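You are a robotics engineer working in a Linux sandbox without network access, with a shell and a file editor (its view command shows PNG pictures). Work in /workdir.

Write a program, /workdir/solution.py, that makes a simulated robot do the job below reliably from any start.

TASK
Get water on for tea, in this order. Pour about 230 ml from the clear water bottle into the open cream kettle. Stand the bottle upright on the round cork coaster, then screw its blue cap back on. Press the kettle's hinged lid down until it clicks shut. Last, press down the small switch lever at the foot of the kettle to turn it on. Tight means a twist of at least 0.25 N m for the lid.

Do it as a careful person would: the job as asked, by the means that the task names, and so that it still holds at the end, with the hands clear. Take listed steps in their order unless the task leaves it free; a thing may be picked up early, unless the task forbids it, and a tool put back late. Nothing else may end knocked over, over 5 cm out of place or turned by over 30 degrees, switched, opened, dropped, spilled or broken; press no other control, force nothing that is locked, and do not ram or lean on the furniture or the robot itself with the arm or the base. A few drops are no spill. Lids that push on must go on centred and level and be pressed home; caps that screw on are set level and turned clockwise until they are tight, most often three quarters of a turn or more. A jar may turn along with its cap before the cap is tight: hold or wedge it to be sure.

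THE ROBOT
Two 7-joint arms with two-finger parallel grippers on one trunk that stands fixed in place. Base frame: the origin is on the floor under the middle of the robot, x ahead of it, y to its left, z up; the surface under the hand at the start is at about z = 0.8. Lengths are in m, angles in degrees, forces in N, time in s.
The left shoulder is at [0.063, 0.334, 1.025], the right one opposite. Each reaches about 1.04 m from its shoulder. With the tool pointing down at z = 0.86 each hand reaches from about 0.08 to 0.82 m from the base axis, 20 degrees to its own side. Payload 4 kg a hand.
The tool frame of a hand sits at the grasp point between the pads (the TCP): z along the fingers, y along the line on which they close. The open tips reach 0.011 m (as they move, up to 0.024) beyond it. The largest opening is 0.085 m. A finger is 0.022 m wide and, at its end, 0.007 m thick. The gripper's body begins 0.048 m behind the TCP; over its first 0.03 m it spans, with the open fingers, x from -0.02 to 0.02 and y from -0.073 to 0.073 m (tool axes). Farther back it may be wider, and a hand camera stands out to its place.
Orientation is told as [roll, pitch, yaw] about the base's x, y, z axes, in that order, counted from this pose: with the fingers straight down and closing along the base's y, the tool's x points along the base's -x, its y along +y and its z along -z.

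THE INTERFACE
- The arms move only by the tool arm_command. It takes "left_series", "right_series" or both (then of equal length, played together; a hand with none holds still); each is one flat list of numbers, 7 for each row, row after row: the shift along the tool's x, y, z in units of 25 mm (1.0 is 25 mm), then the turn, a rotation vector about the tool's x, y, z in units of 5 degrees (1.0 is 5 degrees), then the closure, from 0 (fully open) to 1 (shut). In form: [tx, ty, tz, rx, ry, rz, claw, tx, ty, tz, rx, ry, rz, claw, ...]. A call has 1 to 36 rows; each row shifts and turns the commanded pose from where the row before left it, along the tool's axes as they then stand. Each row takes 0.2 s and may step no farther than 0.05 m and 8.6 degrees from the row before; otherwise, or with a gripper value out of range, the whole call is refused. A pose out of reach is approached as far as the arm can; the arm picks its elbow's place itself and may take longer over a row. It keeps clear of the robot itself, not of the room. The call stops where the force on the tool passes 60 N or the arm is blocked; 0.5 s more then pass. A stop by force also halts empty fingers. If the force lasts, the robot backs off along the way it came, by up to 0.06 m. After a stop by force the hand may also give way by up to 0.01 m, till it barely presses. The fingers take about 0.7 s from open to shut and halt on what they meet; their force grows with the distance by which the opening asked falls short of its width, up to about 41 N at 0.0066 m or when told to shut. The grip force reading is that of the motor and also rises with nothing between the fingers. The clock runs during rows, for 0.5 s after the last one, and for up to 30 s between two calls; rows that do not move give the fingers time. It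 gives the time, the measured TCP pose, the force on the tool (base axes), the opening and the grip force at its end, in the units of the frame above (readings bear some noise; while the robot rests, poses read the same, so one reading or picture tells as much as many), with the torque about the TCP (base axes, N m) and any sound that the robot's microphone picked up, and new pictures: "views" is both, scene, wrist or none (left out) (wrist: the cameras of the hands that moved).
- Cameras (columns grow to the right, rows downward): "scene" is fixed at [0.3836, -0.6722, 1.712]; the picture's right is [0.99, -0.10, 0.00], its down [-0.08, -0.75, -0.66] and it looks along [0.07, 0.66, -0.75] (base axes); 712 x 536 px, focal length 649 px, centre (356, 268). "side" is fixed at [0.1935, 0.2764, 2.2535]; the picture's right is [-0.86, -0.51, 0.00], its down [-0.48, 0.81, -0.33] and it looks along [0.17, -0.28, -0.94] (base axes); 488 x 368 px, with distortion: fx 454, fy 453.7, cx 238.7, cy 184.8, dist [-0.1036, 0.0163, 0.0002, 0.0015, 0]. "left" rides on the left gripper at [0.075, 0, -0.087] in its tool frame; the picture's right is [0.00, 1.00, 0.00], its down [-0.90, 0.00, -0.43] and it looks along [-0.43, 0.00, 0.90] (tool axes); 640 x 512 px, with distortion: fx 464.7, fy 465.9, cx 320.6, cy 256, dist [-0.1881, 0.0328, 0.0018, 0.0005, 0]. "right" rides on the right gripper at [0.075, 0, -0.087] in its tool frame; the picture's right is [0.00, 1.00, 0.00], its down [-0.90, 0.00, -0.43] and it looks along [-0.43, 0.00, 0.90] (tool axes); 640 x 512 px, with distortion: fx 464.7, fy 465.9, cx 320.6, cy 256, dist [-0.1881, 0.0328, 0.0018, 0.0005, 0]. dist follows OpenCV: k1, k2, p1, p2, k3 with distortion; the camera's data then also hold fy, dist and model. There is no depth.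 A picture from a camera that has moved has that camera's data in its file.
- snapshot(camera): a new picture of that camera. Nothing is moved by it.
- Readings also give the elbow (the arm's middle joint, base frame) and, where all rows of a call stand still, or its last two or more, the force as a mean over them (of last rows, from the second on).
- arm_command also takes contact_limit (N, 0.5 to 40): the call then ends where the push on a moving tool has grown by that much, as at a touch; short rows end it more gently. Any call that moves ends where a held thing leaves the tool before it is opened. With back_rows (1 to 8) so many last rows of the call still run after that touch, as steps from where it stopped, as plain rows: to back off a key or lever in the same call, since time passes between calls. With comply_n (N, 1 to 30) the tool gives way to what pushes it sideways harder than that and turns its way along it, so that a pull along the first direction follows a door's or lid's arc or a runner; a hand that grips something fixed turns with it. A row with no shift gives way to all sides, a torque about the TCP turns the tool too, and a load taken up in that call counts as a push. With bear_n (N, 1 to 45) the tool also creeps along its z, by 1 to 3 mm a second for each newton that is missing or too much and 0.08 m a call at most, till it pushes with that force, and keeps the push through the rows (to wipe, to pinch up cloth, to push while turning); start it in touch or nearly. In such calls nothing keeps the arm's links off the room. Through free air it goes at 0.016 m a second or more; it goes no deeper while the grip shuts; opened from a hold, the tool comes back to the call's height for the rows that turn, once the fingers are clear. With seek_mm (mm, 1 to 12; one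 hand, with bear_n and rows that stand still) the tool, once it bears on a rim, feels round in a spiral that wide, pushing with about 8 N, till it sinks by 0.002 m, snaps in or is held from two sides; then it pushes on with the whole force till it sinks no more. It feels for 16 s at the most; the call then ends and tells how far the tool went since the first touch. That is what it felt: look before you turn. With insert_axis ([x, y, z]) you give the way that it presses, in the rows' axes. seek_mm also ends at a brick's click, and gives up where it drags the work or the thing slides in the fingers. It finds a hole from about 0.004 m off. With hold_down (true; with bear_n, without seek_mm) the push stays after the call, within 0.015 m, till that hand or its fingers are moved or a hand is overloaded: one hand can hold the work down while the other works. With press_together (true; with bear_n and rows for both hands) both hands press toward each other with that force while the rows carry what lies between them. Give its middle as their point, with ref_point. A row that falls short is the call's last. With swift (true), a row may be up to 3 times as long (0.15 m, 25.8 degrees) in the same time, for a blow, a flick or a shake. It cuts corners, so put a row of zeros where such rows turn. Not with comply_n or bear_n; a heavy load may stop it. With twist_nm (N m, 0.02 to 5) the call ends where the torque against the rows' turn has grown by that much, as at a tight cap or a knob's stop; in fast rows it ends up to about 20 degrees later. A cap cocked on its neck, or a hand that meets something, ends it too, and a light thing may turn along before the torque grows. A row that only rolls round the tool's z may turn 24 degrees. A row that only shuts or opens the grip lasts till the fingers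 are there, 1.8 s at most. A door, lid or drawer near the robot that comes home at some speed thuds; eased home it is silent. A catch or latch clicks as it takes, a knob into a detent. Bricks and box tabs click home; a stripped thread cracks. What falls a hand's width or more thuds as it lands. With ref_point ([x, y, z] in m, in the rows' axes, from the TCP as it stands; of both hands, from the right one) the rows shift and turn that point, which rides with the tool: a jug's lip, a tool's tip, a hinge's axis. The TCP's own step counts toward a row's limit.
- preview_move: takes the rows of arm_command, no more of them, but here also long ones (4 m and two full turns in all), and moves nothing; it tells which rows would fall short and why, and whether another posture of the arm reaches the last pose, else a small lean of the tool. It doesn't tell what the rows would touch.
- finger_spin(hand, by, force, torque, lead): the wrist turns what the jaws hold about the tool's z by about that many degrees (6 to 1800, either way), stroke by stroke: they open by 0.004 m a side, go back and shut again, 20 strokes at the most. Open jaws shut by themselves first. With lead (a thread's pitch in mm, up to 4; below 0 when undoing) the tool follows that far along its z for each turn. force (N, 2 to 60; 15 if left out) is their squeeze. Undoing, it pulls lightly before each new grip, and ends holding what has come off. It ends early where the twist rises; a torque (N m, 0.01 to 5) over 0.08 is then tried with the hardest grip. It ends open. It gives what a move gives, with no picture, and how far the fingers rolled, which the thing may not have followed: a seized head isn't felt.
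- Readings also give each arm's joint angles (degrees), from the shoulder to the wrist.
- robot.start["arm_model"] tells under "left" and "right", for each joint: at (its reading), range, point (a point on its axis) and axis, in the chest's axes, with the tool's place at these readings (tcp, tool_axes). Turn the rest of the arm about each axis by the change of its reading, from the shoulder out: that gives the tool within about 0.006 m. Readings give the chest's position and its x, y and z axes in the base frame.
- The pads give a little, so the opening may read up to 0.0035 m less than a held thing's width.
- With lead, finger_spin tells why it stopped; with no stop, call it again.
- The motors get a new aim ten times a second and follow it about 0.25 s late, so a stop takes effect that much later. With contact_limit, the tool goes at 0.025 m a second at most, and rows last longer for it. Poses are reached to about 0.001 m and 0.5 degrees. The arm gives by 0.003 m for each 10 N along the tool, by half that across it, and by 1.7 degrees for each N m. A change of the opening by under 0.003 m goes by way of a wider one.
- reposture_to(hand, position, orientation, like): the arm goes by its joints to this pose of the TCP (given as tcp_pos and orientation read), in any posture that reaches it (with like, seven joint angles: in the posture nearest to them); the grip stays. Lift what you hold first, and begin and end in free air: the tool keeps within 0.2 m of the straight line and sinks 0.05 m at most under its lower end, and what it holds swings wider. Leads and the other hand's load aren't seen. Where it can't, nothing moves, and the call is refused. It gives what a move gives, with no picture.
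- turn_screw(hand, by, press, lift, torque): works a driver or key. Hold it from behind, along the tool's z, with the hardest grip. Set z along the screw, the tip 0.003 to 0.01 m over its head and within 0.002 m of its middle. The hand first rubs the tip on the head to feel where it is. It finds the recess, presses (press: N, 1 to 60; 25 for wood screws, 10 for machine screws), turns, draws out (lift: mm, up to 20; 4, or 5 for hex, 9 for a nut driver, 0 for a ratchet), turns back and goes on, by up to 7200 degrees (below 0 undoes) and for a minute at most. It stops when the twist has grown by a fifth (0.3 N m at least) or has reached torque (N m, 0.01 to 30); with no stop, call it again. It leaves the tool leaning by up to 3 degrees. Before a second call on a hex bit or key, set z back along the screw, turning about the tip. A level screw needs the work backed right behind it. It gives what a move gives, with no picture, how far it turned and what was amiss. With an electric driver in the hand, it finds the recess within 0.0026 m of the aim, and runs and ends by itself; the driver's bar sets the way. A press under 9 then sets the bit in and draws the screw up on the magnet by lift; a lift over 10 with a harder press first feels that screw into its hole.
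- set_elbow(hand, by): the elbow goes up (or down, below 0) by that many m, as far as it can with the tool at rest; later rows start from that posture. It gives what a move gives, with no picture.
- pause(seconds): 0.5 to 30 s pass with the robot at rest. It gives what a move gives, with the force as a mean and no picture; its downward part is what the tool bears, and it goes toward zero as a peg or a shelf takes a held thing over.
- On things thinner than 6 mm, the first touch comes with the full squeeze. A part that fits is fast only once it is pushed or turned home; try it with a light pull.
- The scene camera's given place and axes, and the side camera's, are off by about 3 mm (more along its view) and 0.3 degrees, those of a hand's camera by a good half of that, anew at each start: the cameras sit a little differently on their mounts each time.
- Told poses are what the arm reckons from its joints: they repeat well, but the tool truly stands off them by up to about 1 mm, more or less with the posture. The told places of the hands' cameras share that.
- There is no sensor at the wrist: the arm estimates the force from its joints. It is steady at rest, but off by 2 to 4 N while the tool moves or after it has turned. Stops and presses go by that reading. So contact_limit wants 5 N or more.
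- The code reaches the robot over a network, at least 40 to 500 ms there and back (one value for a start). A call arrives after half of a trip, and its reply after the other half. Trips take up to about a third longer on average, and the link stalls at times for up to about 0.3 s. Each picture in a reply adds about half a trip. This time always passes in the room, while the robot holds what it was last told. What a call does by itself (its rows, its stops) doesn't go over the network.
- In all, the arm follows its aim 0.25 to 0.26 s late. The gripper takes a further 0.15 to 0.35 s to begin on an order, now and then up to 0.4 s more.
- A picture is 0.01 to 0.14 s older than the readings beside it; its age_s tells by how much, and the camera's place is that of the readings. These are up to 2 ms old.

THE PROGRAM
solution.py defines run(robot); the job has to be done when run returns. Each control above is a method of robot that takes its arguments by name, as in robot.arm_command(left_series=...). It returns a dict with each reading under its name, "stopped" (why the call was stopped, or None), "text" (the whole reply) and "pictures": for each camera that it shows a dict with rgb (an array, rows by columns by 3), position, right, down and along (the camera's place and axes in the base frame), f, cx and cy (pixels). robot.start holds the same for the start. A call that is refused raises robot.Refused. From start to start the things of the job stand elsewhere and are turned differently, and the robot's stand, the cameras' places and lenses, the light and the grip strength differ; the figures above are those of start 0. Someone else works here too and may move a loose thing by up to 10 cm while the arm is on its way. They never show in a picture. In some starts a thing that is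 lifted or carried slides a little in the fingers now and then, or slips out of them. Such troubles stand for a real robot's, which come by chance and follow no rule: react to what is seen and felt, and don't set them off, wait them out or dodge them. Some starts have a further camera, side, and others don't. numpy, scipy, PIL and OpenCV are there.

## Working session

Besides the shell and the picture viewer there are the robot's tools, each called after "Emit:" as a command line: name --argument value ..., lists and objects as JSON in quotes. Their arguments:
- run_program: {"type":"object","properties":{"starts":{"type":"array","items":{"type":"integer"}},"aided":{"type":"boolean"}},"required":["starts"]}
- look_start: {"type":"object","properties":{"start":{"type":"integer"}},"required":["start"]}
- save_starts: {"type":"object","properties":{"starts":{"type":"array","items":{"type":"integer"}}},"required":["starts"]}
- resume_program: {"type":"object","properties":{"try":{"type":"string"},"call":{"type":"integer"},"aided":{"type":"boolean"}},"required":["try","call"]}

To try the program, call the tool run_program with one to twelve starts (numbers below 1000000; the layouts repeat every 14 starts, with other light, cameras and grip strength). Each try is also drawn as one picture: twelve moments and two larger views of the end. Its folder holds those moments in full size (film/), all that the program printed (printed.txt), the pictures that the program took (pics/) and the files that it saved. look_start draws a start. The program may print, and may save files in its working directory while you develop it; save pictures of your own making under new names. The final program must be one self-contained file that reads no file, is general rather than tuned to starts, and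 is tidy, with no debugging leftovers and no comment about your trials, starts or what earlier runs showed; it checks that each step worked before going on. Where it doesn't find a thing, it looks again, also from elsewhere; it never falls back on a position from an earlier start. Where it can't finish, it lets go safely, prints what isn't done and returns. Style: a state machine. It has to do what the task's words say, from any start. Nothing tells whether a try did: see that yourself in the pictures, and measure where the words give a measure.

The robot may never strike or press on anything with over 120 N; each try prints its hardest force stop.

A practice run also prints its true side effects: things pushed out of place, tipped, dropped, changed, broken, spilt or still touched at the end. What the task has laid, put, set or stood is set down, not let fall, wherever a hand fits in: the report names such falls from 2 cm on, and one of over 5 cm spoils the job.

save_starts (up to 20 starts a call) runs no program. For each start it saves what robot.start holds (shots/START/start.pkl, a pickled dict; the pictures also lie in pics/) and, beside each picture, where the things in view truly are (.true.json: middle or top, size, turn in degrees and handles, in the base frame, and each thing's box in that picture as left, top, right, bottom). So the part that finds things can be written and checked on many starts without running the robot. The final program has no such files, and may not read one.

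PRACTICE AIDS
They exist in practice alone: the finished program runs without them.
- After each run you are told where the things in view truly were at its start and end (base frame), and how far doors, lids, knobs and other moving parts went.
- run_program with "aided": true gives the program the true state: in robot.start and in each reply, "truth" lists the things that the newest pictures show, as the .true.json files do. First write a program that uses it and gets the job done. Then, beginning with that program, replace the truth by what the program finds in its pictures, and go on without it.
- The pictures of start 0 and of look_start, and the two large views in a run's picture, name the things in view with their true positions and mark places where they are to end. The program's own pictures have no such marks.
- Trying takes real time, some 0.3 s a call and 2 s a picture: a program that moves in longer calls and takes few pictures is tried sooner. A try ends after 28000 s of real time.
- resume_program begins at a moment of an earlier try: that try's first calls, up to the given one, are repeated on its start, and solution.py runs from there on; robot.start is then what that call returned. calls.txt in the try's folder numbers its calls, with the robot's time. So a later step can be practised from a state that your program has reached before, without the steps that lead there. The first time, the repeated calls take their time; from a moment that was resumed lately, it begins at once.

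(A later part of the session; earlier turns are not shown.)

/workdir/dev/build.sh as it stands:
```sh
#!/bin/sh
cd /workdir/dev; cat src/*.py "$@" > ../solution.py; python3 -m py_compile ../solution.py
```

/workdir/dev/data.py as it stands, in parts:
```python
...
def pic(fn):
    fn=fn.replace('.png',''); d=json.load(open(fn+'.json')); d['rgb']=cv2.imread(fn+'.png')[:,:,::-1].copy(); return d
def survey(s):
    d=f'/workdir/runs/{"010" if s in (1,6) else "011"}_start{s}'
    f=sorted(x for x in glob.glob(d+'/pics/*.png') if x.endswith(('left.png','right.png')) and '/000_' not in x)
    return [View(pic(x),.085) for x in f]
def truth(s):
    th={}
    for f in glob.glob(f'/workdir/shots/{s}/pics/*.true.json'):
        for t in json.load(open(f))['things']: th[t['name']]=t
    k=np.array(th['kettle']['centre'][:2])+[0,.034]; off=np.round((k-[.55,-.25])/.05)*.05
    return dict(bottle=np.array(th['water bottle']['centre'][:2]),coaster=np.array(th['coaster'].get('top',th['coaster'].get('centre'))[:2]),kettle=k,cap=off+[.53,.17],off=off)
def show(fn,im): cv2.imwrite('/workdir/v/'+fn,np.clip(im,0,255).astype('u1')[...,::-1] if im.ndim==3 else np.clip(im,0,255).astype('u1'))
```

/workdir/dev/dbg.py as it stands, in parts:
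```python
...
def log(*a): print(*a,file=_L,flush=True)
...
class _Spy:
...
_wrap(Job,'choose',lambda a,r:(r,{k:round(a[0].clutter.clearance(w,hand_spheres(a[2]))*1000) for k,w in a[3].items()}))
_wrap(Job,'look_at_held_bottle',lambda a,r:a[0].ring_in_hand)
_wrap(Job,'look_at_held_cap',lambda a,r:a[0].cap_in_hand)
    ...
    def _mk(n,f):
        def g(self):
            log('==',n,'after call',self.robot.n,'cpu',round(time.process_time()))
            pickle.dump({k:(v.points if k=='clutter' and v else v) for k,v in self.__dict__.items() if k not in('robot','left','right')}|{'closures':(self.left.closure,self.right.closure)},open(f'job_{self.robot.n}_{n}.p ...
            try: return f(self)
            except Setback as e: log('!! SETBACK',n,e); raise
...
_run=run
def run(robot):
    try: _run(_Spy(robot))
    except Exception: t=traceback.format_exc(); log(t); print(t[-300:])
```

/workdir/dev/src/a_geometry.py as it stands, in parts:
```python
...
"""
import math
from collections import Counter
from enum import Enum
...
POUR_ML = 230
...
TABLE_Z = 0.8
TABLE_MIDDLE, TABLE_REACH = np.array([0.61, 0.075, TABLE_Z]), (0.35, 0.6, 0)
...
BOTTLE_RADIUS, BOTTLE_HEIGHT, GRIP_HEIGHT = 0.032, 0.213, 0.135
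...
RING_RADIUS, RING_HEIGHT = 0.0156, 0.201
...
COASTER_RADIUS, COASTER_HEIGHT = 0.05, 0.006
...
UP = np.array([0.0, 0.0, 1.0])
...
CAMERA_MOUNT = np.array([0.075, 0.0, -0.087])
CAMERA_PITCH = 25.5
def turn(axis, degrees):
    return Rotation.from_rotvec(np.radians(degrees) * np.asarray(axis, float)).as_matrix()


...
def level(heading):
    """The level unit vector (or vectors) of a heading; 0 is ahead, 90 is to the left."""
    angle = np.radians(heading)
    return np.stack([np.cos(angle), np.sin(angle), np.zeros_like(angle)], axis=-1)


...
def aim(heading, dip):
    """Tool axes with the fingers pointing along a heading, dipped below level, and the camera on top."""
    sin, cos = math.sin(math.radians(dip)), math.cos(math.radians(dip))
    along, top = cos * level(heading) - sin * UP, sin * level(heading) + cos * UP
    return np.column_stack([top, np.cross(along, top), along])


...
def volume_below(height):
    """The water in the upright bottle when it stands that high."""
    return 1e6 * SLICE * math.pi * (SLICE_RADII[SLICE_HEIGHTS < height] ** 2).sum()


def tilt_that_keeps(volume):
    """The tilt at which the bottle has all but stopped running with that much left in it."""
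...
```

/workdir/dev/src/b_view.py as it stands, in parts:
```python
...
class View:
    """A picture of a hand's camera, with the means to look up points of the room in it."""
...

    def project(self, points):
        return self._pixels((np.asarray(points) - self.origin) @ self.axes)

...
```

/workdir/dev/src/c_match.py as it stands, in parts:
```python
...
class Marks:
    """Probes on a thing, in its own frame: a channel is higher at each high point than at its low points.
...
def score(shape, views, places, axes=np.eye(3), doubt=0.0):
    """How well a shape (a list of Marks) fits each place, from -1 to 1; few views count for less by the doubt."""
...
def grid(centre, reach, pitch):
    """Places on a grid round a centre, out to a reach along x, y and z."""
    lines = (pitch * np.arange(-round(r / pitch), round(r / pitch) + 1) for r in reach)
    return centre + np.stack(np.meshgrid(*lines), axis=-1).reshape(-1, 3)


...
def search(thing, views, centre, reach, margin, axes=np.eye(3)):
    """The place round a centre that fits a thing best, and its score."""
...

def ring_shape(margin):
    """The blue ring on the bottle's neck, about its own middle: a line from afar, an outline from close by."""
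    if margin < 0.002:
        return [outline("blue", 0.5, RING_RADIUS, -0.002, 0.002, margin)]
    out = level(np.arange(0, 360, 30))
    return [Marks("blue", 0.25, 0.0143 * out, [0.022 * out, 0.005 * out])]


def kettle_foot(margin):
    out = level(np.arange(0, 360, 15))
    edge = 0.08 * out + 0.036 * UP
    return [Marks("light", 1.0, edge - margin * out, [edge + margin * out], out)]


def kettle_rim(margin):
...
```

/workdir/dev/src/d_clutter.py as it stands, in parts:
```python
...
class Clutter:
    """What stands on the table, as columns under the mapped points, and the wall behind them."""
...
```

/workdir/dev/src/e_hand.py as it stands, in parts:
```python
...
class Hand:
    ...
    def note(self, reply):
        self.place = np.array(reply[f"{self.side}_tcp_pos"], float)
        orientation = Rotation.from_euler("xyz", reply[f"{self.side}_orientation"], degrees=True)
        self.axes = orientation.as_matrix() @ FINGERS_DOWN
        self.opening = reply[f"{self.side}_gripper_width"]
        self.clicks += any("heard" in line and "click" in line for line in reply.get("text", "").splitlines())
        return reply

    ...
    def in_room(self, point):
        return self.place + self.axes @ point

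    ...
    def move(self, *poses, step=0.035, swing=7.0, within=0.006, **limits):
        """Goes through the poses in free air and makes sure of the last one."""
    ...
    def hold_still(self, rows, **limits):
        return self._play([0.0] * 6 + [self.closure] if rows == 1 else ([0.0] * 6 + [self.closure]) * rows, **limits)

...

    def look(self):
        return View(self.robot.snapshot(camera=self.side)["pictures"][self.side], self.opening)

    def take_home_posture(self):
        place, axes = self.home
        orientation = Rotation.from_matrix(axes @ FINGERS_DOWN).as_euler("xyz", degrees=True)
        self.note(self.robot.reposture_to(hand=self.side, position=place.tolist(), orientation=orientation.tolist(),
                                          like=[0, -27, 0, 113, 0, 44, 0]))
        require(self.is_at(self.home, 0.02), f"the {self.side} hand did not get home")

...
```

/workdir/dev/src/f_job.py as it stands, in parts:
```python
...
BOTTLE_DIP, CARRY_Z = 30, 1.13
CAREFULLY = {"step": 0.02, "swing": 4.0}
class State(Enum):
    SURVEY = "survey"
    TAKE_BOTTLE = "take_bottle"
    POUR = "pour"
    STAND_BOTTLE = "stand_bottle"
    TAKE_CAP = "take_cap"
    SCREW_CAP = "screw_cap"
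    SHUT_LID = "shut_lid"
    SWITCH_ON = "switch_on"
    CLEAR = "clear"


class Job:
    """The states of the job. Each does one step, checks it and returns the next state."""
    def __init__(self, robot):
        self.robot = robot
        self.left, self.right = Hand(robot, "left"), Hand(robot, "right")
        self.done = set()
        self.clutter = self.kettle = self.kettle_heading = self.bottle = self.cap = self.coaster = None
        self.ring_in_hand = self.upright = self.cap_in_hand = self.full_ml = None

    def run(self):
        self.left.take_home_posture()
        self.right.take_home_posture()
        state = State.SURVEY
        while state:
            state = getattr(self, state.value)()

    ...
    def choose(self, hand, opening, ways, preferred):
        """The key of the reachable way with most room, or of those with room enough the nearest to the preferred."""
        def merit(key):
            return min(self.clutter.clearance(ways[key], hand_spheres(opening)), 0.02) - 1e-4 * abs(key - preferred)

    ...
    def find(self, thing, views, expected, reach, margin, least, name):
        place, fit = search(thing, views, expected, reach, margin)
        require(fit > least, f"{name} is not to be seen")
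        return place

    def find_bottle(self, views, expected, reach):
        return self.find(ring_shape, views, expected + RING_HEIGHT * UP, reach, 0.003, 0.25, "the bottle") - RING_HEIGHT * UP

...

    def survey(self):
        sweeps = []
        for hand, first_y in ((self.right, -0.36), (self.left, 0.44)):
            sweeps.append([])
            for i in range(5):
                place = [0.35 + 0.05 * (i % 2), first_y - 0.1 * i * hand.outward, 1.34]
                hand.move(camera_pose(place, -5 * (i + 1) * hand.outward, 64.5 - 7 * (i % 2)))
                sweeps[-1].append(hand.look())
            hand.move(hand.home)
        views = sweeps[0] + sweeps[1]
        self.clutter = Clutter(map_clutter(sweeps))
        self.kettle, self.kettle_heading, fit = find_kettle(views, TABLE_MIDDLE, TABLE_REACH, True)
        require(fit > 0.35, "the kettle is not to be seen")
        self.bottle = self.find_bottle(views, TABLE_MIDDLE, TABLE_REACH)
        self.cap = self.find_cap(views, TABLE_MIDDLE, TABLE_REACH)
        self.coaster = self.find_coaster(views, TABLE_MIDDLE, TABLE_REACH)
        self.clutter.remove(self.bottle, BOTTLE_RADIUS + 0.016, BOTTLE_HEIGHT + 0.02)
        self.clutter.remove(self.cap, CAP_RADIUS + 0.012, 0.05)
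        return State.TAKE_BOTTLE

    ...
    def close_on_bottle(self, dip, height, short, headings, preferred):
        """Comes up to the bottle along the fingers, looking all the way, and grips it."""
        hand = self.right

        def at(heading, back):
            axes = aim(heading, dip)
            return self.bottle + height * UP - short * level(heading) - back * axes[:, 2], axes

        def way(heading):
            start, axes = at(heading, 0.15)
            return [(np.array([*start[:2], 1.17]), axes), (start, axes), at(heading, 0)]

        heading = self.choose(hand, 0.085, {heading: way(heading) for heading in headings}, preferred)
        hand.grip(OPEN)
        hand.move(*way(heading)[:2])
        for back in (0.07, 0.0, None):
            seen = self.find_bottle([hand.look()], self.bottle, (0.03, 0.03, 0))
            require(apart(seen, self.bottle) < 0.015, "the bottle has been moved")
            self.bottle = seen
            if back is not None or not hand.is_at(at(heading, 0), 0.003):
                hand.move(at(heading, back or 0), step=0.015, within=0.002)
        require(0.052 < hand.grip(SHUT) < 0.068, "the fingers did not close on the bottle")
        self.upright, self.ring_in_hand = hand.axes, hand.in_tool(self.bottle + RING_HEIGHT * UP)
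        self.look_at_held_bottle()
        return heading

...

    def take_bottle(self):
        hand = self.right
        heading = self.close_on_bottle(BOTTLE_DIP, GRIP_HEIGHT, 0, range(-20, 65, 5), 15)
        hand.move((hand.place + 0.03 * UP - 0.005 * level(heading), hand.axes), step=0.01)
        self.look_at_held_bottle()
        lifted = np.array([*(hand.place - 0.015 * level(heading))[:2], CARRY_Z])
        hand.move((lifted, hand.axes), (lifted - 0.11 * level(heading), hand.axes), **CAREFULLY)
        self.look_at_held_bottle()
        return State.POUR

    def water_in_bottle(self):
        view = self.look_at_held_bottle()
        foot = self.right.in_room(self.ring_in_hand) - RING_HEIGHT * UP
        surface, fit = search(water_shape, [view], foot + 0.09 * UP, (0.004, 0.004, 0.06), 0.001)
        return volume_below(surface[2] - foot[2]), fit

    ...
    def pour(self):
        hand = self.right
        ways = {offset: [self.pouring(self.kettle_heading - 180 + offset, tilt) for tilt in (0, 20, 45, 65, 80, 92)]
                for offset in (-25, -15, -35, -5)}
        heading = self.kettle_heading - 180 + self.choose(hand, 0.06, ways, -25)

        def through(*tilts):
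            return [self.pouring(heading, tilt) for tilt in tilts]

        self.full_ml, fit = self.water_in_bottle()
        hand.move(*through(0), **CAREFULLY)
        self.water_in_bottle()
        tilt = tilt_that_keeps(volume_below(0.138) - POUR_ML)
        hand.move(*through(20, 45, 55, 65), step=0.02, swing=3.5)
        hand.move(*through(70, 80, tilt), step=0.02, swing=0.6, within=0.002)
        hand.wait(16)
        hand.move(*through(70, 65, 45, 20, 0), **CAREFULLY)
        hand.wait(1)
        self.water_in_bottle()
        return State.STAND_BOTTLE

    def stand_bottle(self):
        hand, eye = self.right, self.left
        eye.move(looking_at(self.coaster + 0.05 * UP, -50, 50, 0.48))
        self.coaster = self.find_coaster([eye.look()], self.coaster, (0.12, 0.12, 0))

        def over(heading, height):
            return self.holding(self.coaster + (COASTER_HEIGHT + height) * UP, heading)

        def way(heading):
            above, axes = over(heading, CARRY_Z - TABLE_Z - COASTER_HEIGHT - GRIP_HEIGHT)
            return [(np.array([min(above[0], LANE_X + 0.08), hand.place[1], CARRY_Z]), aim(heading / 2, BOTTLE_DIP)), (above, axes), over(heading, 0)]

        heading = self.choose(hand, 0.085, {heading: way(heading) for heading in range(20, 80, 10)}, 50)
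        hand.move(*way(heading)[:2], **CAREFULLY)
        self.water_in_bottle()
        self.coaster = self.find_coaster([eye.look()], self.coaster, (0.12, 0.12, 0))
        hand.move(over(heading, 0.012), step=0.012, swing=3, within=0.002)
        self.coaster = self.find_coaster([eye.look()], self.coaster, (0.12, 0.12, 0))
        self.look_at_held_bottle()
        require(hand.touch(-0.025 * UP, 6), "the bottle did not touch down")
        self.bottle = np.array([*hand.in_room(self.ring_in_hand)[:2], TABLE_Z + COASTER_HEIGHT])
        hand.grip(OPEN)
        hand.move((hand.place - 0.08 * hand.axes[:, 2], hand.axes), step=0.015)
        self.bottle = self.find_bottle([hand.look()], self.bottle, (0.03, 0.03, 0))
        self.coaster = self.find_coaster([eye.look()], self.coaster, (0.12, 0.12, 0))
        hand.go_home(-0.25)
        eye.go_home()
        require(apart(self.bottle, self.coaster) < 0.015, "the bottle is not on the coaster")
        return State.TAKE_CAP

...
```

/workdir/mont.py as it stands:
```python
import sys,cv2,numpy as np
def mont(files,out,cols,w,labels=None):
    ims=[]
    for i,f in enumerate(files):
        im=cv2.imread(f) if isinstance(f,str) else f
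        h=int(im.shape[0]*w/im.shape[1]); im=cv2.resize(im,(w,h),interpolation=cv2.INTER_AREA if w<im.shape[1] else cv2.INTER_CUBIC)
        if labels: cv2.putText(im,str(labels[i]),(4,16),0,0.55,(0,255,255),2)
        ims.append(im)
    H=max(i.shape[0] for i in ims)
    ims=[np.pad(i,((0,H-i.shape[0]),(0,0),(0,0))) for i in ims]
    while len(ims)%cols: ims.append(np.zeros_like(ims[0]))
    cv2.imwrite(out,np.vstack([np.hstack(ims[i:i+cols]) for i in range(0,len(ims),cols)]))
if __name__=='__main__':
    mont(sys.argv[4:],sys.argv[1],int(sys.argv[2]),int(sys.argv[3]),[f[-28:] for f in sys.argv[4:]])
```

```bash
cd /workdir; ls runs/012_start0 runs/012_start0/pics | tr '\n' ' '; echo; sed -n '22,200p' runs/012_start0/log.txt | cut -c1-210 | grep -v '^  File\|^    ~\|snap '
```

```text
runs/012_start0: calls.txt film film.png job_24_take_bottle.pkl job_2_survey.pkl job_38_pour.pkl job_49_stand_bottle.pkl log.txt pics printed.txt solution.py  runs/012_start0/pics: 000_left.json 000_left.png 000_right.json 000_right.png 000_scene.json 000_scene.png 000_side.json 000_side.png 006_right.json 006_right.png 008_right.json 008_right.png 011_right.json 011_right.png 013_right.json 013_right.png 015_right.json 015_right.png 019_left.json 019_left.png 021_left.json 021_left.png 024_left.json 024_left.png 026_left.json 026_left.png 028_left.json 028_left.png 036_right.json 036_right.png 038_right.json 038_right.png 040_right.json 040_right.png 043_right.json 043_right.png 045_right.json 045_right.png 048_right.json 048_right.png 050_right.json 050_right.png 052_right.json 052_right.png 063_right.json 063_right.png 065_left.json 065_left.png 069_right.json 069_right.png 070_left.json 070_left.png 072_left.json 072_left.png 073_right.json 073_right.png 
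18 arm_com l t 34.8 [0.369, 0.235, 1.2272] w 0.0853 q [7, -33, -4, 115, -7, 47, 6] F [1.4, -5.5, -7.1]  
20 arm_com l t 36.8 [0.4326, 0.1279, 1.2305] w 0.0853 q [1, -22, -23, 114, -6, 29, -3] F [2.8, -6.6, -5.4]  
      TRUTH lid [0.53, 0.17, 0.806] 0
22 arm_com l t 39.0 [0.3675, 0.032, 1.2275] w 0.0853 q [-6, -22, -43, 104, -3, 42, -16] F [2.8, -7.9, -6.5]  
24 arm_com l t 42.4 [0.4217, 0.3598, 1.2279] w 0.0853 q [1, -27, 7, 112, -3, 45, 8] F [3.7, -6.8, -8.3]  
    search body [ 0.5505 -0.2508  0.8   ] fit 0.71 d [ -59.5 -325.8    0. ]
    find_kettle (array([ 0.5494, -0.2507,  0.8   ]), np.float64(89.5), np.float64(0.7095598920511293))
    search ring_shape [ 0.7157 -0.0334  1.001 ] fit 0.49 d [ 105.7 -108.4    0. ]
    search cap_shape [0.5305 0.1706 0.8   ] fit 0.80 d [-79.5  95.6   0. ]
    search coaster_shape [0.4285 0.2603 0.8   ] fit 0.68 d [-181.5  185.3    0. ]
== take_bottle after call 24 cpu 22
25 preview right ['every row is in reach']
    choose (-20, {-20: 1, -15: -1, -10: -1, -5: -5, 0: -9, 5: -8, 10: -5, 15: -5, 20: -9, 25: -13, 30: -13, 35: -35, 40: -40, 45: -19, 50: -38, 55: -40, 60: -47})
26 arm_com r t 64.0 [0.4212, -0.3595, 1.2283] w 0.0853 q [1, -27, 7, 112, -3, 45, 8] F [2.6, 3.7, 1.4]  
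27 arm_com r t 68.4 [0.5958, 0.0103, 1.0111] w 0.0853 q [-91, -57, -110, 86, 2, 35, -71] F [2.0, 2.4, 2.4]  
    search ring_shape [ 0.715  -0.0328  1.001 ] fit 0.74 d [-0.7  0.6  0. ]
29 arm_com r t 71.0 [0.6582, -0.0113, 0.9704] w 0.0853 q [-100, -61, -113, 84, 0, 28, -68] F [0.3, 1.7, 1.5]  
    search ring_shape [ 0.7145 -0.0324  1.001 ] fit 0.71 d [-0.5  0.4  0. ]
31 arm_com r t 73.3 [0.7152, -0.0328, 0.9344] w 0.0853 q [-108, -65, -116, 80, -2, 24, -67] F [1.6, 3.6, 1.1]  
    search ring_shape [ 0.7142 -0.0327  1.001 ] fit 0.70 d [-0.3 -0.2  0. ]
33 arm_com r t 76.0 [0.7147, -0.0329, 0.9355] w 0.0601 q [-108, -65, -116, 80, -2, 24, -67] F [0.8, 3.8, 4.3]  
    search ring_shape [ 0.7169 -0.0323  0.9981] fit 0.66 d [ 2.7  0.4 -2.9]
    look_at_held_bottle [ 0.0552 -0.0016 -0.0296]
35 arm_com r t 78.1 [0.7104, -0.0315, 0.9646] w 0.0601 q [-108, -62, -117, 79, 1, 26, -67] F [1.6, 3.5, -3.1]  
      TRUTH water bottle [0.712, -0.032, 0.936] 0
    search ring_shape [ 0.7127 -0.0306  1.028 ] fit 0.68 d [0.  0.3 0.8]
    look_at_held_bottle [ 0.0559 -0.0019 -0.0301]
37 arm_com r t 82.6 [0.5936, 0.0112, 1.1306] w 0.0601 q [-91, -47, -108, 76, 7, 48, -64] F [0.0, 3.0, -2.5]  
      TRUTH water bottle [0.596, 0.01, 1.102] 0
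    search ring_shape [0.5961 0.0118 1.1935] fit 0.74 d [ 0.2 -0.3 -0.5]
    look_at_held_bottle [ 0.0556 -0.0017 -0.0296]
== pour after call 38 cpu 22
39 preview right ['every row is in reach']
    choose (-25, {-25: 5, -15: -6, -35: 3, -5: -16})
    search ring_shape [0.5962 0.0119 1.1935] fit 0.69 d [ 0.1  0.1 -0. ]
    look_at_held_bottle [ 0.0556 -0.0018 -0.0296]
    search water_shape [0.5953 0.0127 1.1383] fit 0.48 d [-0.9  0.7 55.8]
    water_in_bottle (np.float64(415.87656457704327), np.float64(0.4845678692772275))
41 arm_com r t 86.2 [0.6204, -0.0967, 1.1342] w 0.0596 q [-102, -51, -106, 69, 5, 61, -69] F [1.6, 2.7, -1.6]  
      TRUTH water bottle [0.621, -0.098, 1.105] 0
    search ring_shape [ 0.6226 -0.0965  1.1969] fit 0.64 d [-0.6  0.7 -0.2]
    look_at_held_bottle [ 0.0549 -0.0019 -0.0303]
    search water_shape [ 0.6214 -0.097   1.138 ] fit 0.47 d [-1.2 -0.5 52.1]
    water_in_bottle (np.float64(406.93504556382317), np.float64(0.4727896735781716))
43 arm_com r t 91.8 [0.5837, -0.1738, 1.1011] w 0.0596 q [-87, -26, -99, 122, -12, -8, -91] F [2.6, 5.0, -3.2]  
44 arm_com r t 99.8 [0.5885, -0.1665, 1.1022] w 0.0596 q [-103, -21, -117, 131, -10, -34, -107] F [4.0, 3.5, -3.2]  
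45 arm_com r t 101.8 [0.5887, -0.1652, 1.1029] w 0.0596 q [-105, -21, -119, 132, -9, -38, -111] F [5.3, 4.0, -2.3]  
46 pause r t 118.7 [0.5886, -0.1651, 1.1031] w 0.0596 q [-105, -21, -119, 132, -9, -38, -111] F [3.7, 3.8, 0.5] {'seconds': 16} 
47 arm_com r t 124.7 [0.6206, -0.0991, 1.1346] w 0.0596 q [-101, -52, -104, 70, 4, 60, -68] F [0.3, 1.8, -1.3]  
48 pause r t 126.5 [0.6204, -0.0986, 1.1349] w 0.0596 q [-101, -51, -104, 70, 4, 60, -68] F [0.6, 2.6, -0.2] {'seconds': 1} 
      TRUTH water bottle [0.622, -0.1, 1.106] 0
    search ring_shape [ 0.622  -0.0981  1.1976] fit 0.64 d [-0.1 -0.  -0. ]
    look_at_held_bottle [ 0.0549 -0.0019 -0.0303]
    search water_shape [ 0.6221 -0.0986  1.0559] fit 0.89 d [  0.2  -0.6 -30.7]
    water_in_bottle (np.float64(166.18684153856603), np.float64(0.8948154855281748))
== stand_bottle after call 49 cpu 24
50 arm_com l t 129.9 [0.2602, 0.4593, 1.1131] w 0.0853 q [45, -72, 63, 116, 4, 72, 64] F [3.2, -6.6, -3.1]  
    search coaster_shape [0.4311 0.2576 0.8   ] fit 0.99 d [ 2.6 -2.7  0. ]
52 preview right ['every row is in reach']
    choose (50, {20: 71, 30: 70, 40: 66, 50: 62, 60: 60, 70: 58})
53 arm_com r t 141.7 [0.4316, 0.2564, 1.1329] w 0.0596 q [-80, -73, -59, 94, -114, 78, 46] F [3.4, 4.2, -0.4]  
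      TRUTH water bottle [0.433, 0.258, 1.104] 0
    search ring_shape [0.4233 0.2701 1.1828] fit 0.66 d [ -8.1  11.9 -12.8]
    look_at_held_bottle [ 0.0456 -0.0156 -0.0205]
    search water_shape [0.4257 0.2749 1.127 ] fit 0.36 d [ 2.4  4.7 55.2]
    water_in_bottle (np.float64(414.44107494491703), np.float64(0.3581603515979856))
    search coaster_shape [0.4315 0.2576 0.8   ] fit 0.98 d [0.4 0.  0. ]
56 arm_com r t 146.6 [0.4409, 0.2431, 0.9685] w 0.0596 q [-79, -88, -70, 108, -132, 74, 57] F [3.2, 2.9, -0.6]  
      TRUTH water bottle [0.442, 0.245, 0.94] 0
    search coaster_shape [0.4311 0.2576 0.8   ] fit 0.79 d [-0.4  0.   0. ]
    search ring_shape [0.4375 0.2517 1.0188] fit 0.03 d [ 5.3 -5.2  0.5]
!! SETBACK stand_bottle the held bottle is not to be seen
Traceback (most recent call last):
<run_path>.Setback: the held bottle is not to be seen
```

```bash
cd /workdir; P=runs/012_start0/pics; python3 mont.py v/a.png 3 560 $P/063_right.png $P/069_right.png $P/073_right.png $P/065_left.png $P/072_left.png $P/050_right.png; cat $P/069_right.json | tr -d ' \n' | cut -c1-400; sed -n 50,60p runs/012_start0/calls.txt | cut -c1-200
```

```text
{"position":[0.4083,0.2262,1.2418],"right":[0.7644,-0.6446,-0.0084],"down":[-0.5354,-0.6276,-0.5653],"along":[0.3592,0.4366,-0.8249],"f":464.7,"cx":320.6,"cy":256.0,"fy":465.9,"dist":[-0.1881,0.0328,0.0018,0.0005,0],"model":"radial","age_s":0.033}
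50 129.9 s arm_command
51 130.2 s snapshot
52 130.8 s preview_move
53 141.7 s arm_command
54 142.0 s snapshot
55 142.8 s snapshot
56 146.6 s arm_command
57 146.9 s snapshot
58 147.3 s snapshot
```

View /workdir/v/a.png

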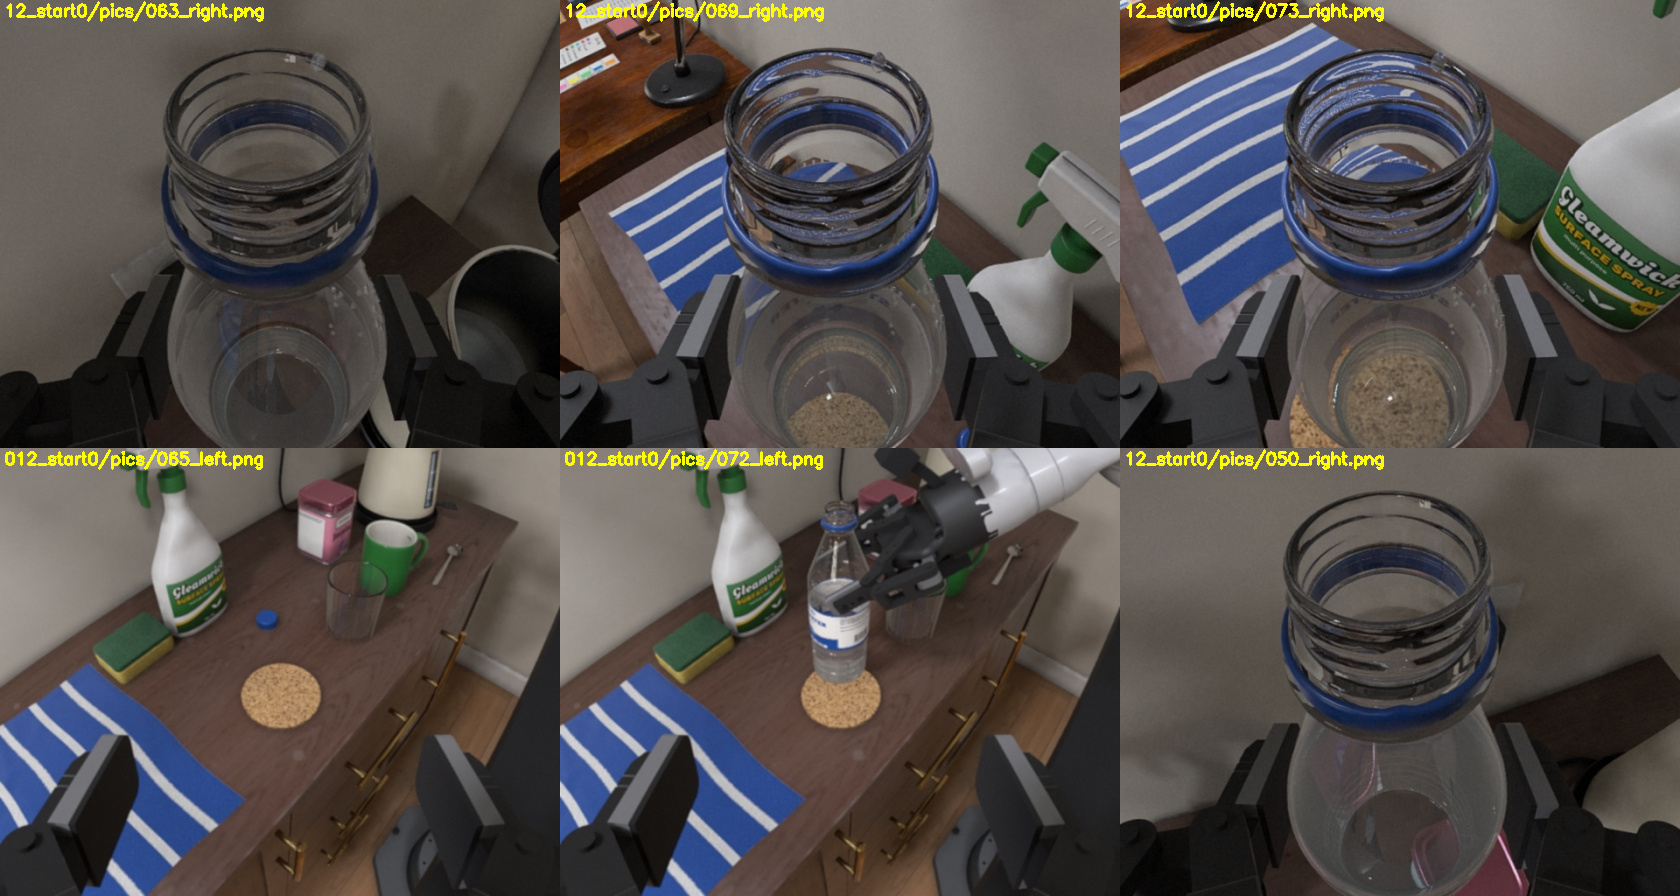

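```bash
cd /workdir/dev; python3 - <<'E'
s=open('src/c_match.py').read()
i=s.index('def ring_shape('); j=s.index('def kettle_foot(')
s=s[:i]+'''def ring_shape(margin):
    """The blue ring on the bottle's neck, about its own middle: one line from afar, two edges from close by."""
    count = 12 if margin > 0.002 else 24
    out = np.tile(level(np.arange(count) * 360 / count), (2, 1))
    side = np.repeat([[1], [-1]], count, axis=0)
    away = out - side * UP
    outer, inner = RING_RADIUS * out - 0.002 * side * UP, 0.0133 * out + 0.002 * side * UP
    if margin > 0.002:
        return [Marks("blue", 0.25, (outer + inner) / 2, [outer + margin * away, inner - margin * away], side * out)]
    return [Marks("blue", 0.4, edge - step * away, [edge + step * away], side * out)
            for edge, step in ((outer, 0.7 * margin), (inner, -0.7 * margin))]


'''+s[j:]
open('src/c_match.py','w').write(s)
s=open('src/b_view.py').read()
s=s.replace('''    def project(self''','''    def in_frame(self, origin, axes):
        """The same picture for points told in another frame."""
        view = copy.copy(self)
        view.origin, view.axes = axes.T @ (self.origin - origin), axes.T @ self.axes
        return view

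    def project(self''')
open('src/b_view.py','w').write(s)
s=open('src/a_geometry.py').read()
s=s.replace("import math\n","import copy\nimport math\n")
open('src/a_geometry.py','w').write(s)
E
cat >> data.py <<'E'
def toolpose(v):
    """tool pose from a view, by the nominal mount"""
    c2t=(np.array([[0,1,0],[-1,0,0],[0,0,1]])@turn([0,1,0],CAMERA_PITCH)).T
    R=v.axes@c2t.T; return v.origin-R@CAMERA_MOUNT,R
E
cat > t15.py <<'E'
from data import *
F=[f'../runs/012_start0/pics/{n}_right' for n in ('043','045','048','050','052','063','069','073')]+[f'../runs/009_start0/pics/{n}_right' for n in ('035','140','229','282')]
for f in F:
    v=View(pic(f),.06); p,R=toolpose(v); g=v.in_frame(p,R@aim(0,30).T)
    r,s=search(ring_shape,[g],np.array([0,0,.066]),(.024,.003,.03),.003); r2,s2=search(ring_shape,[g],np.array([0,0,.066]),(.024,.024,.03),.003)
    w,s3=search(water_shape,[g],r+(.09-.201)*UP,(.004,.004,.06),.001)
    print(f[-25:],r*1000,round(s,2),'free',r2*1000,round(s2,2),'water',((w-r+.201*UP)*1000).round(1),round(s3,2))
for s in range(14):
    V=survey(s); T=truth(s); p,sc=search(ring_shape,V,TABLE_MIDDLE+.201*UP,TABLE_REACH,.003)
    P=grid(TABLE_MIDDLE+.201*UP,TABLE_REACH,.003); P=P[np.linalg.norm(P-p,axis=1)>.04]; s2=score(ring_shape(.003),V,P,doubt=1.35).max() if s<4 else 0
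    print(s,np.round((p[:2]-T['bottle'])*1000,1),'%.2f/%.2f'%(sc,s2),end=' | ')
E
python3 t15.py
```

```text
012_start0/pics/043_right [-0.8625  1.6875 64.65  ] 0.75 free [-0.8625  1.6875 64.65  ] 0.75 water [  1.7  -0.6 132.8] 0.49
012_start0/pics/045_right [-1.075   1.6875 64.7   ] 0.75 free [-1.075   1.6875 64.7   ] 0.75 water [  2.   -0.1 132.6] 0.45
012_start0/pics/048_right [-0.7875  1.6875 64.5125] 0.75 free [-0.7875  1.6875 64.5125] 0.75 water [  1.7  -0.1 132.7] 0.44
012_start0/pics/050_right [-0.7     1.6875 64.425 ] 0.76 free [-0.7     1.6875 64.425 ] 0.76 water [  0.2   1.2 144.5] 0.47
012_start0/pics/052_right [-1.625   1.6875 64.3875] 0.77 free [-1.625   1.6875 64.3875] 0.77 water [  1.6   0.2 146. ] 0.41
012_start0/pics/063_right [-1.7375  1.6875 64.5125] 0.78 free [-1.7375  1.6875 64.5125] 0.78 water [ 2.1 -1.  57.4] 0.9
012_start0/pics/069_right [-1.225  1.775 63.975] 0.84 free [-1.225  1.775 63.975] 0.84 water [ 1.5 -1.2 58.9] 0.88
012_start0/pics/073_right [-0.65    0.525  63.9625] 0.41 free [-10.3375  17.325   70.25  ] 0.18 water [ 0.8  0.3 59.6] 0.87
009_start0/pics/035_right [-2.6625  1.2125 64.6   ] 0.81 free [-2.6625  1.2125 64.6   ] 0.81 water [  2.   -0.8 140.9] 0.4
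009_start0/pics/140_right [-3.325   1.125  63.9625] 0.82 free [-3.325   1.125  63.9625] 0.82 water [ 2.8  0.  83.9] 0.65
009_start0/pics/229_right [-4.8     0.675  64.7125] 0.68 free [-4.8     0.675  64.7125] 0.68 water [  4.8  -1.  131.2] 0.26
009_start0/pics/282_right [-2.0125  0.85   63.4875] 0.82 free [-2.0125  0.85   63.4875] 0.82 water [ 1.8  0.6 49.7] 0.95
0 [0.1 0.3] 0.44/0.08 | 1 [-0.8  0.5] 0.18/0.04 | 2 [-1.6 -2. ] 0.51/0.10 | 3 [-0.6  2.3] 0.55/0.06 | 4 [-1.6  0.6] 0.57/0.00 | 5 [1.1 1.9] 0.45/0.00 | 6 [1.  1.4] 0.47/0.00 | 7 [-2.2 -1.4] 0.48/0.00 | 8 [-2.   0.8] 0.40/0.00 | 9 [-0.4  1. ] 0.43/0.00 | 10 [0.2 0. ] 0.37/0.00 | 11 [0.2 2.5] 0.51/0.00 | 12 [1.1 0.6] 0.45/0.00 | 13 [-1.5 -0.4] 0.52/0.00 | 
```

```bash
cd /workdir/dev; cat > t16.py <<'E'
from data import *
ims=[];ch=[]
for n in ('036','038','040'):
    v=View(pic(f'../runs/012_start0/pics/{n}_right'),.085); c=np.array([.716,-.034,.8])
    u=v.project(c+.138*UP).astype(int); w=int(465*.05/np.linalg.norm(v.origin-c-.138*UP))
    cr=lambda im:cv2.resize(cv2.getRectSubPix(im,(2*w,2*w),(float(u[0]),float(u[1]))),(480,480),interpolation=cv2.INTER_CUBIC)
    ims.append(cr(v.rgb*1.6)); x=cr(v.cool); ch.append(np.dstack([128+(x-np.median(x))*900]*3))
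show('a.png',np.vstack([np.hstack(ims),np.hstack(ch)]))
E
python3 t16.py
```

```text
(no output)
```

View /workdir/v/a.png

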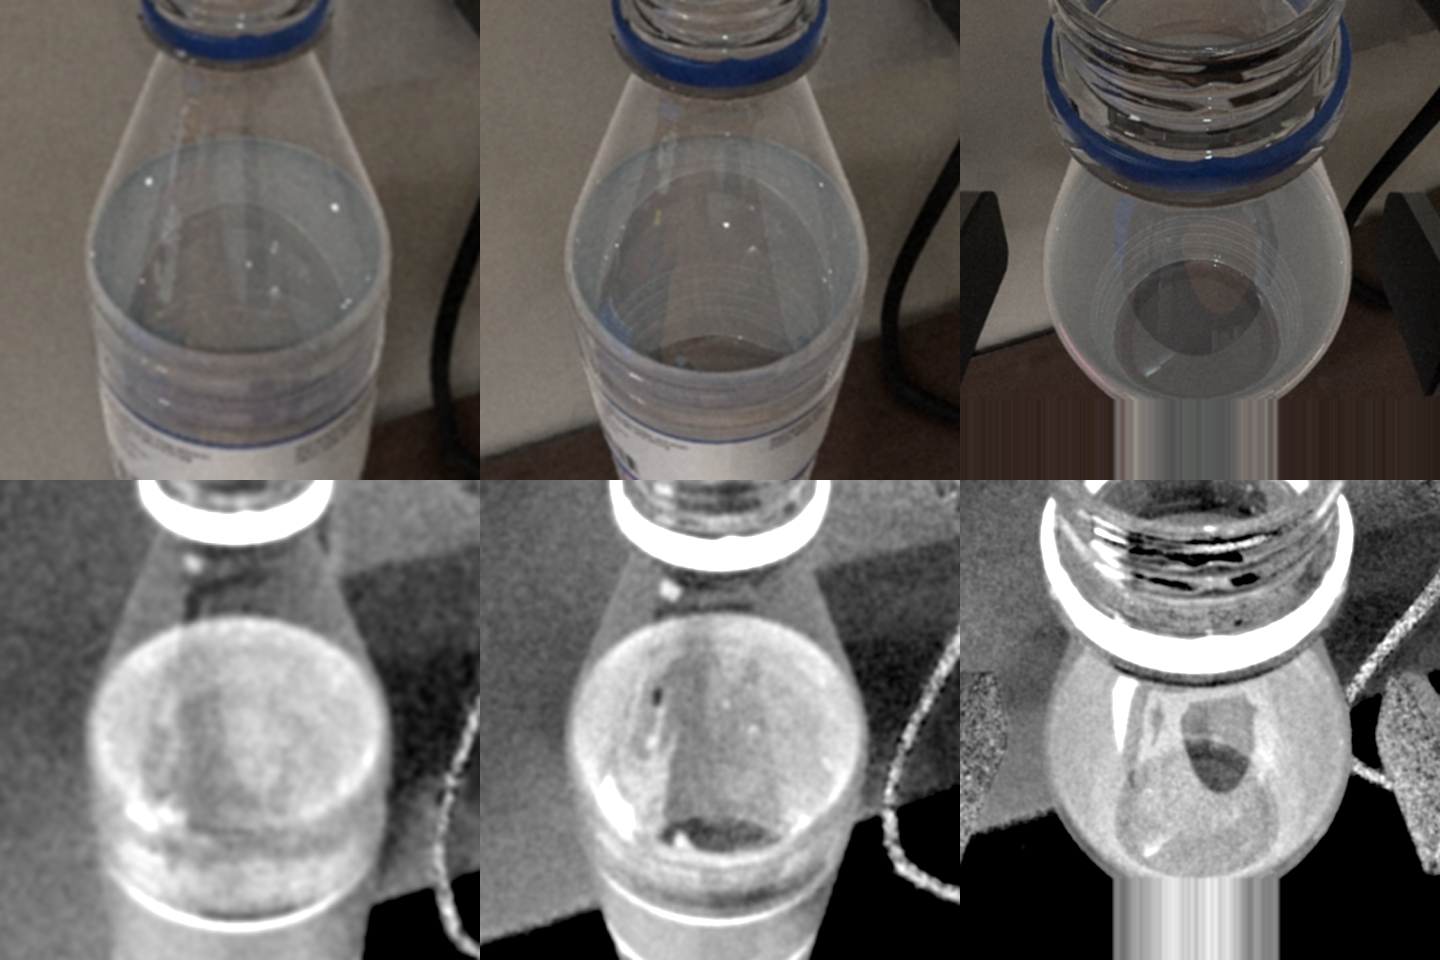

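```bash
cd /workdir/dev; python3 - <<'E'
s=open('src/f_job.py').read()
def sub(a,b,n=1):
    global s
    assert s.count(a)>=1,a
    s=s.replace(a,b)
sub("0.02) - 1e-4 * abs","0.015) - 3e-4 * abs")
sub('''        for back in (0.07, 0.0, None):
            seen = self.find_bottle([hand.look()], self.bottle, (0.03, 0.03, 0))
''','''        views = []
        for back in (0.07, 0.0, None):
            views.append(hand.look())
            seen = self.find_bottle(views[-1:], self.bottle, (0.03, 0.03, 0))
''')
i=s.index("        self.upright, self.ring_in_hand = "); j=s.index("    def take_bottle")
s=s[:i]+'''        return heading, views[:2]

    def look_at_held_bottle(self):
        """Finds the ring in the grip's frame: at the TCP, with z along the bottle. Gives the view in that frame."""
        hand = self.right
        view = hand.look().in_frame(hand.place, hand.axes @ aim(0, BOTTLE_DIP).T)
        expected = (RING_HEIGHT - GRIP_HEIGHT) * UP
        self.ring_in_grip = self.find(ring_shape, [view], expected, (0.024, 0.003, 0.03), 0.003, 0.3, "the held bottle")
        return view

    def holding(self, foot, heading):
        """The pose of the right hand that has the held bottle upright with its foot there."""
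        return foot + RING_HEIGHT * UP - turn(UP, heading) @ (self.ring_in_grip * [1, 0, 1]), aim(heading, BOTTLE_DIP)

'''+s[j:]
sub('''        heading = self.close_on_bottle(BOTTLE_DIP, GRIP_HEIGHT, 0, range(-20, 65, 5), 15)
''','''        heading, views = self.close_on_bottle(BOTTLE_DIP, GRIP_HEIGHT, 0, range(-20, 65, 5), 15)
        surface, fit = search(water_shape, views, self.bottle + 0.1 * UP, (0.002, 0.002, 0.06), 0.001)
        self.full_ml = volume_below(surface[2] - self.bottle[2])
        self.look_at_held_bottle()
''')
sub("foot = self.right.in_room(self.ring_in_hand) - RING_HEIGHT * UP","foot = self.ring_in_grip - RING_HEIGHT * UP")
sub('''        self.full_ml, fit = self.water_in_bottle()
        hand.move(*through(0), **CAREFULLY)
        self.water_in_bottle()
        tilt = tilt_that_keeps(volume_below(0.138) - POUR_ML)''','''        hand.move(*through(0), **CAREFULLY)
        self.look_at_held_bottle()
        tilt = tilt_that_keeps(self.full_ml - POUR_ML)''')
sub('''        heading = self.choose(hand, 0.085, {heading: way(heading) for heading in range(20, 80, 10)}, 50)
        hand.move(*way(heading)[:2], **CAREFULLY)
''','''        hand.move(way(40)[0], **CAREFULLY)
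        hand.raise_elbow()
        heading = self.choose(hand, 0.085, {heading: way(heading) for heading in range(20, 80, 10)}, 50)
        hand.move(*way(heading)[:2], **CAREFULLY)
''')
sub("self.bottle = np.array([*hand.in_room(self.ring_in_hand)[:2], TABLE_Z + COASTER_HEIGHT])","self.bottle = np.array([*hand.place[:2], TABLE_Z + COASTER_HEIGHT])")
sub("self.ring_in_hand = self.upright = ","self.ring_in_grip = ")
open('src/f_job.py','w').write(s)
s=open('src/e_hand.py').read()
sub('''    def look(self):''','''    def raise_elbow(self):
        self.note(self.robot.set_elbow(hand=self.side, by=0.3))

    def look(self):''')
sub("[0.0] * 6 + [self.closure] if rows == 1 else ([0.0] * 6 + [self.closure]) * rows","([0.0] * 6 + [self.closure]) * rows")
open('src/e_hand.py','w').write(s)
s=open('dbg.py').read()
sub("a[0].ring_in_hand","a[0].ring_in_grip*1000")
sub("    try: _run(_Spy(robot))\n","""    try:
        if 'RESUME' in globals():
            spy=_Spy(robot); spy.start=robot.pause(seconds=.5); spy.n=RESUME_N+1; job=Job(spy); d=pickle.loads(RESUME)
            job.left.closure,job.right.closure=d.pop('closures'); d['clutter']=d['clutter'] is not None and Clutter(d['clutter']) or None
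            job.__dict__.update(d); job.run(State(RESUME_STATE))
        else: _run(_Spy(robot))
""")
sub("(v.points if k=='clutter' and v else v)","(v.points if k=='clutter' and v else None if k=='setbacks' else v)")
sub("job.__dict__.update(d)","d.pop('setbacks',0); job.__dict__.update(d)")
open('dbg.py','w').write(s)
s=open('src/f_job.py').read()
sub('''    def run(self):
        self.left.take_home_posture()
        self.right.take_home_posture()
        state = State.SURVEY
''','''    def run(self, state=State.START):
''')
sub('''    SURVEY = "survey"''','''    START = "start"
    SURVEY = "survey"''')
sub('''    def survey(self):''','''    def start(self):
        self.left.take_home_posture()
        self.right.take_home_posture()
        return State.SURVEY

    def survey(self):''')
open('src/f_job.py','w').write(s)
E
cat > res.py <<'E'
import sys,glob,subprocess,re
run,state=sys.argv[1:3]; k=int(sys.argv[3]) if len(sys.argv)>3 else 0
f=sorted(glob.glob(f'/workdir/runs/{run}/job_*_{state}.pkl'),key=lambda x:int(re.search(r'job_(\d+)',x)[1]))[k]; n=int(re.search(r'job_(\d+)',f)[1])
open('/workdir/dev/_res.py','w').write(f'\nRESUME={open(f,"rb").read()!r}\nRESUME_N={n}\nRESUME_STATE={state!r}\n')
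subprocess.run(['/workdir/dev/build.sh','dbg.py','_res.py',*sys.argv[4:]]); print('resume',run,'call',n)
E
cat > lg.sh <<'E'
#!/bin/sh
# lg.sh RUN [from-pattern]
sed -n "/${2:-== take_bottle}/,\$p" /workdir/runs/$1/log.txt | grep -v '^  File\|^    ~\|snap \|^    [a-z_ ,.]*[=(:]\|^  *[~^]\+$\|every row is in reach' | sed 's/np.float64//g; s/arm_com //; s/, / /g' | cut -c1-${3:-190}
E
chmod +x lg.sh; ./build.sh dbg.py
```

```text
(no output)
```

Emit:
run_program --starts '[0]' --aided true

```text
start 0: the program ran to its end; ended at 200 s after 87 calls; force stops 0; side effects: water/cap is still touched; picture: runs/013_start0/film.png
truly, at the start (base frame, m): water bottle middle [0.716, -0.034, 0.906], turned 76.0 degrees; kettle middle [0.55, -0.284, 0.914], turned -90.0 degrees; coaster top [0.428, 0.259, 0.806], turned 88.0 degrees; kettle lid middle [0.55, -0.305, 1.072], turned to 82.0 degrees (shut 0.0, open 82.0); kettle switch middle [0.453, -0.308, 0.838], turned to 0.0 degrees (shut 0.0, open 14.0); lid middle [0.58, -0.04, 0.907], turned -90.0 degrees; mug middle [0.44, -0.04, 0.847], turned -120.0 degrees; tumbler middle [0.43, 0.1, 0.846], turned -90.0 degrees; teaspoon middle [0.385, -0.15, 0.807], turned -85.0 degrees; tea tin middle [0.58, -0.04, 0.856], turned -90.0 degrees; spray bottle middle [0.62, 0.23, 0.935], turned -90.0 degrees
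truly, at the end (base frame, m): water bottle middle [0.435, 0.262, 0.912], turned 124.0 degrees; kettle middle [0.55, -0.284, 0.914], turned -90.0 degrees; coaster top [0.428, 0.259, 0.806], turned 88.0 degrees; kettle lid middle [0.55, -0.305, 1.072], turned to 81.8 degrees (shut 0.0, open 82.0); kettle switch middle [0.453, -0.308, 0.838], turned to 0.0 degrees (shut 0.0, open 14.0); lid middle [0.433, 0.239, 1.06], turned 30.0 degrees; tumbler middle [0.43, 0.1, 0.846], turned -90.0 degrees; spray bottle trigger middle [0.62, 0.267, 1.025], turned to -0.0 degrees (shut 0.0, open 20.0); coaster middle [0.428, 0.259, 0.803], turned 88.0 degrees; mug middle [0.44, -0.04, 0.847], turned -120.0 degrees; spray bottle middle [0.62, 0.23, 0.935], turned -90.0 degrees; lid middle [0.58, -0.04, 0.907], turned -90.0 degrees; tea tin middle [0.58, -0.04, 0.856], turned -90.0 degrees; sponge middle [0.63, 0.335, 0.816]; teaspoon middle [0.385, -0.15, 0.807], turned -85.0 degrees; top sideboard drawer middle [0.47, 0.15, 0.631], slid to 0.0 (shut 0.0, open 0.308)
truly, parts that move: kettle lid turns from 0 (shut) to 82 (open) degrees: 82 at the start, 81.8 to 82 on the way, 81.8 at the end; kettle switch turns from 0 (shut) to 14 (open) degrees: 0 at the start, 0 to 0 on the way, 0 at the end; spray bottle trigger turns from 0 (shut) to 20 (open) degrees: -0 at the start, -0 to -0 on the way, -0 at the end; top sideboard drawer slides from 0 (shut) to 308 (open) mm: 0 at the start, 0 to 0 on the way, 0 at the end
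^^^^^^^^^^^^^^^^^^^^^^^^^^^^^^
  File "solution.py", line 603, in find
    require(fit > least, f"{name} is not to be seen")
    ~~~~~~~^^^^^^^^^^^^^^^^^^^^^^^^^^^^^^^^^^^^^^^^^^
  File "solution.py", line 448, in require
    raise Setback(complaint)
<run_path>.Setback: the bottle is not to be seen
```

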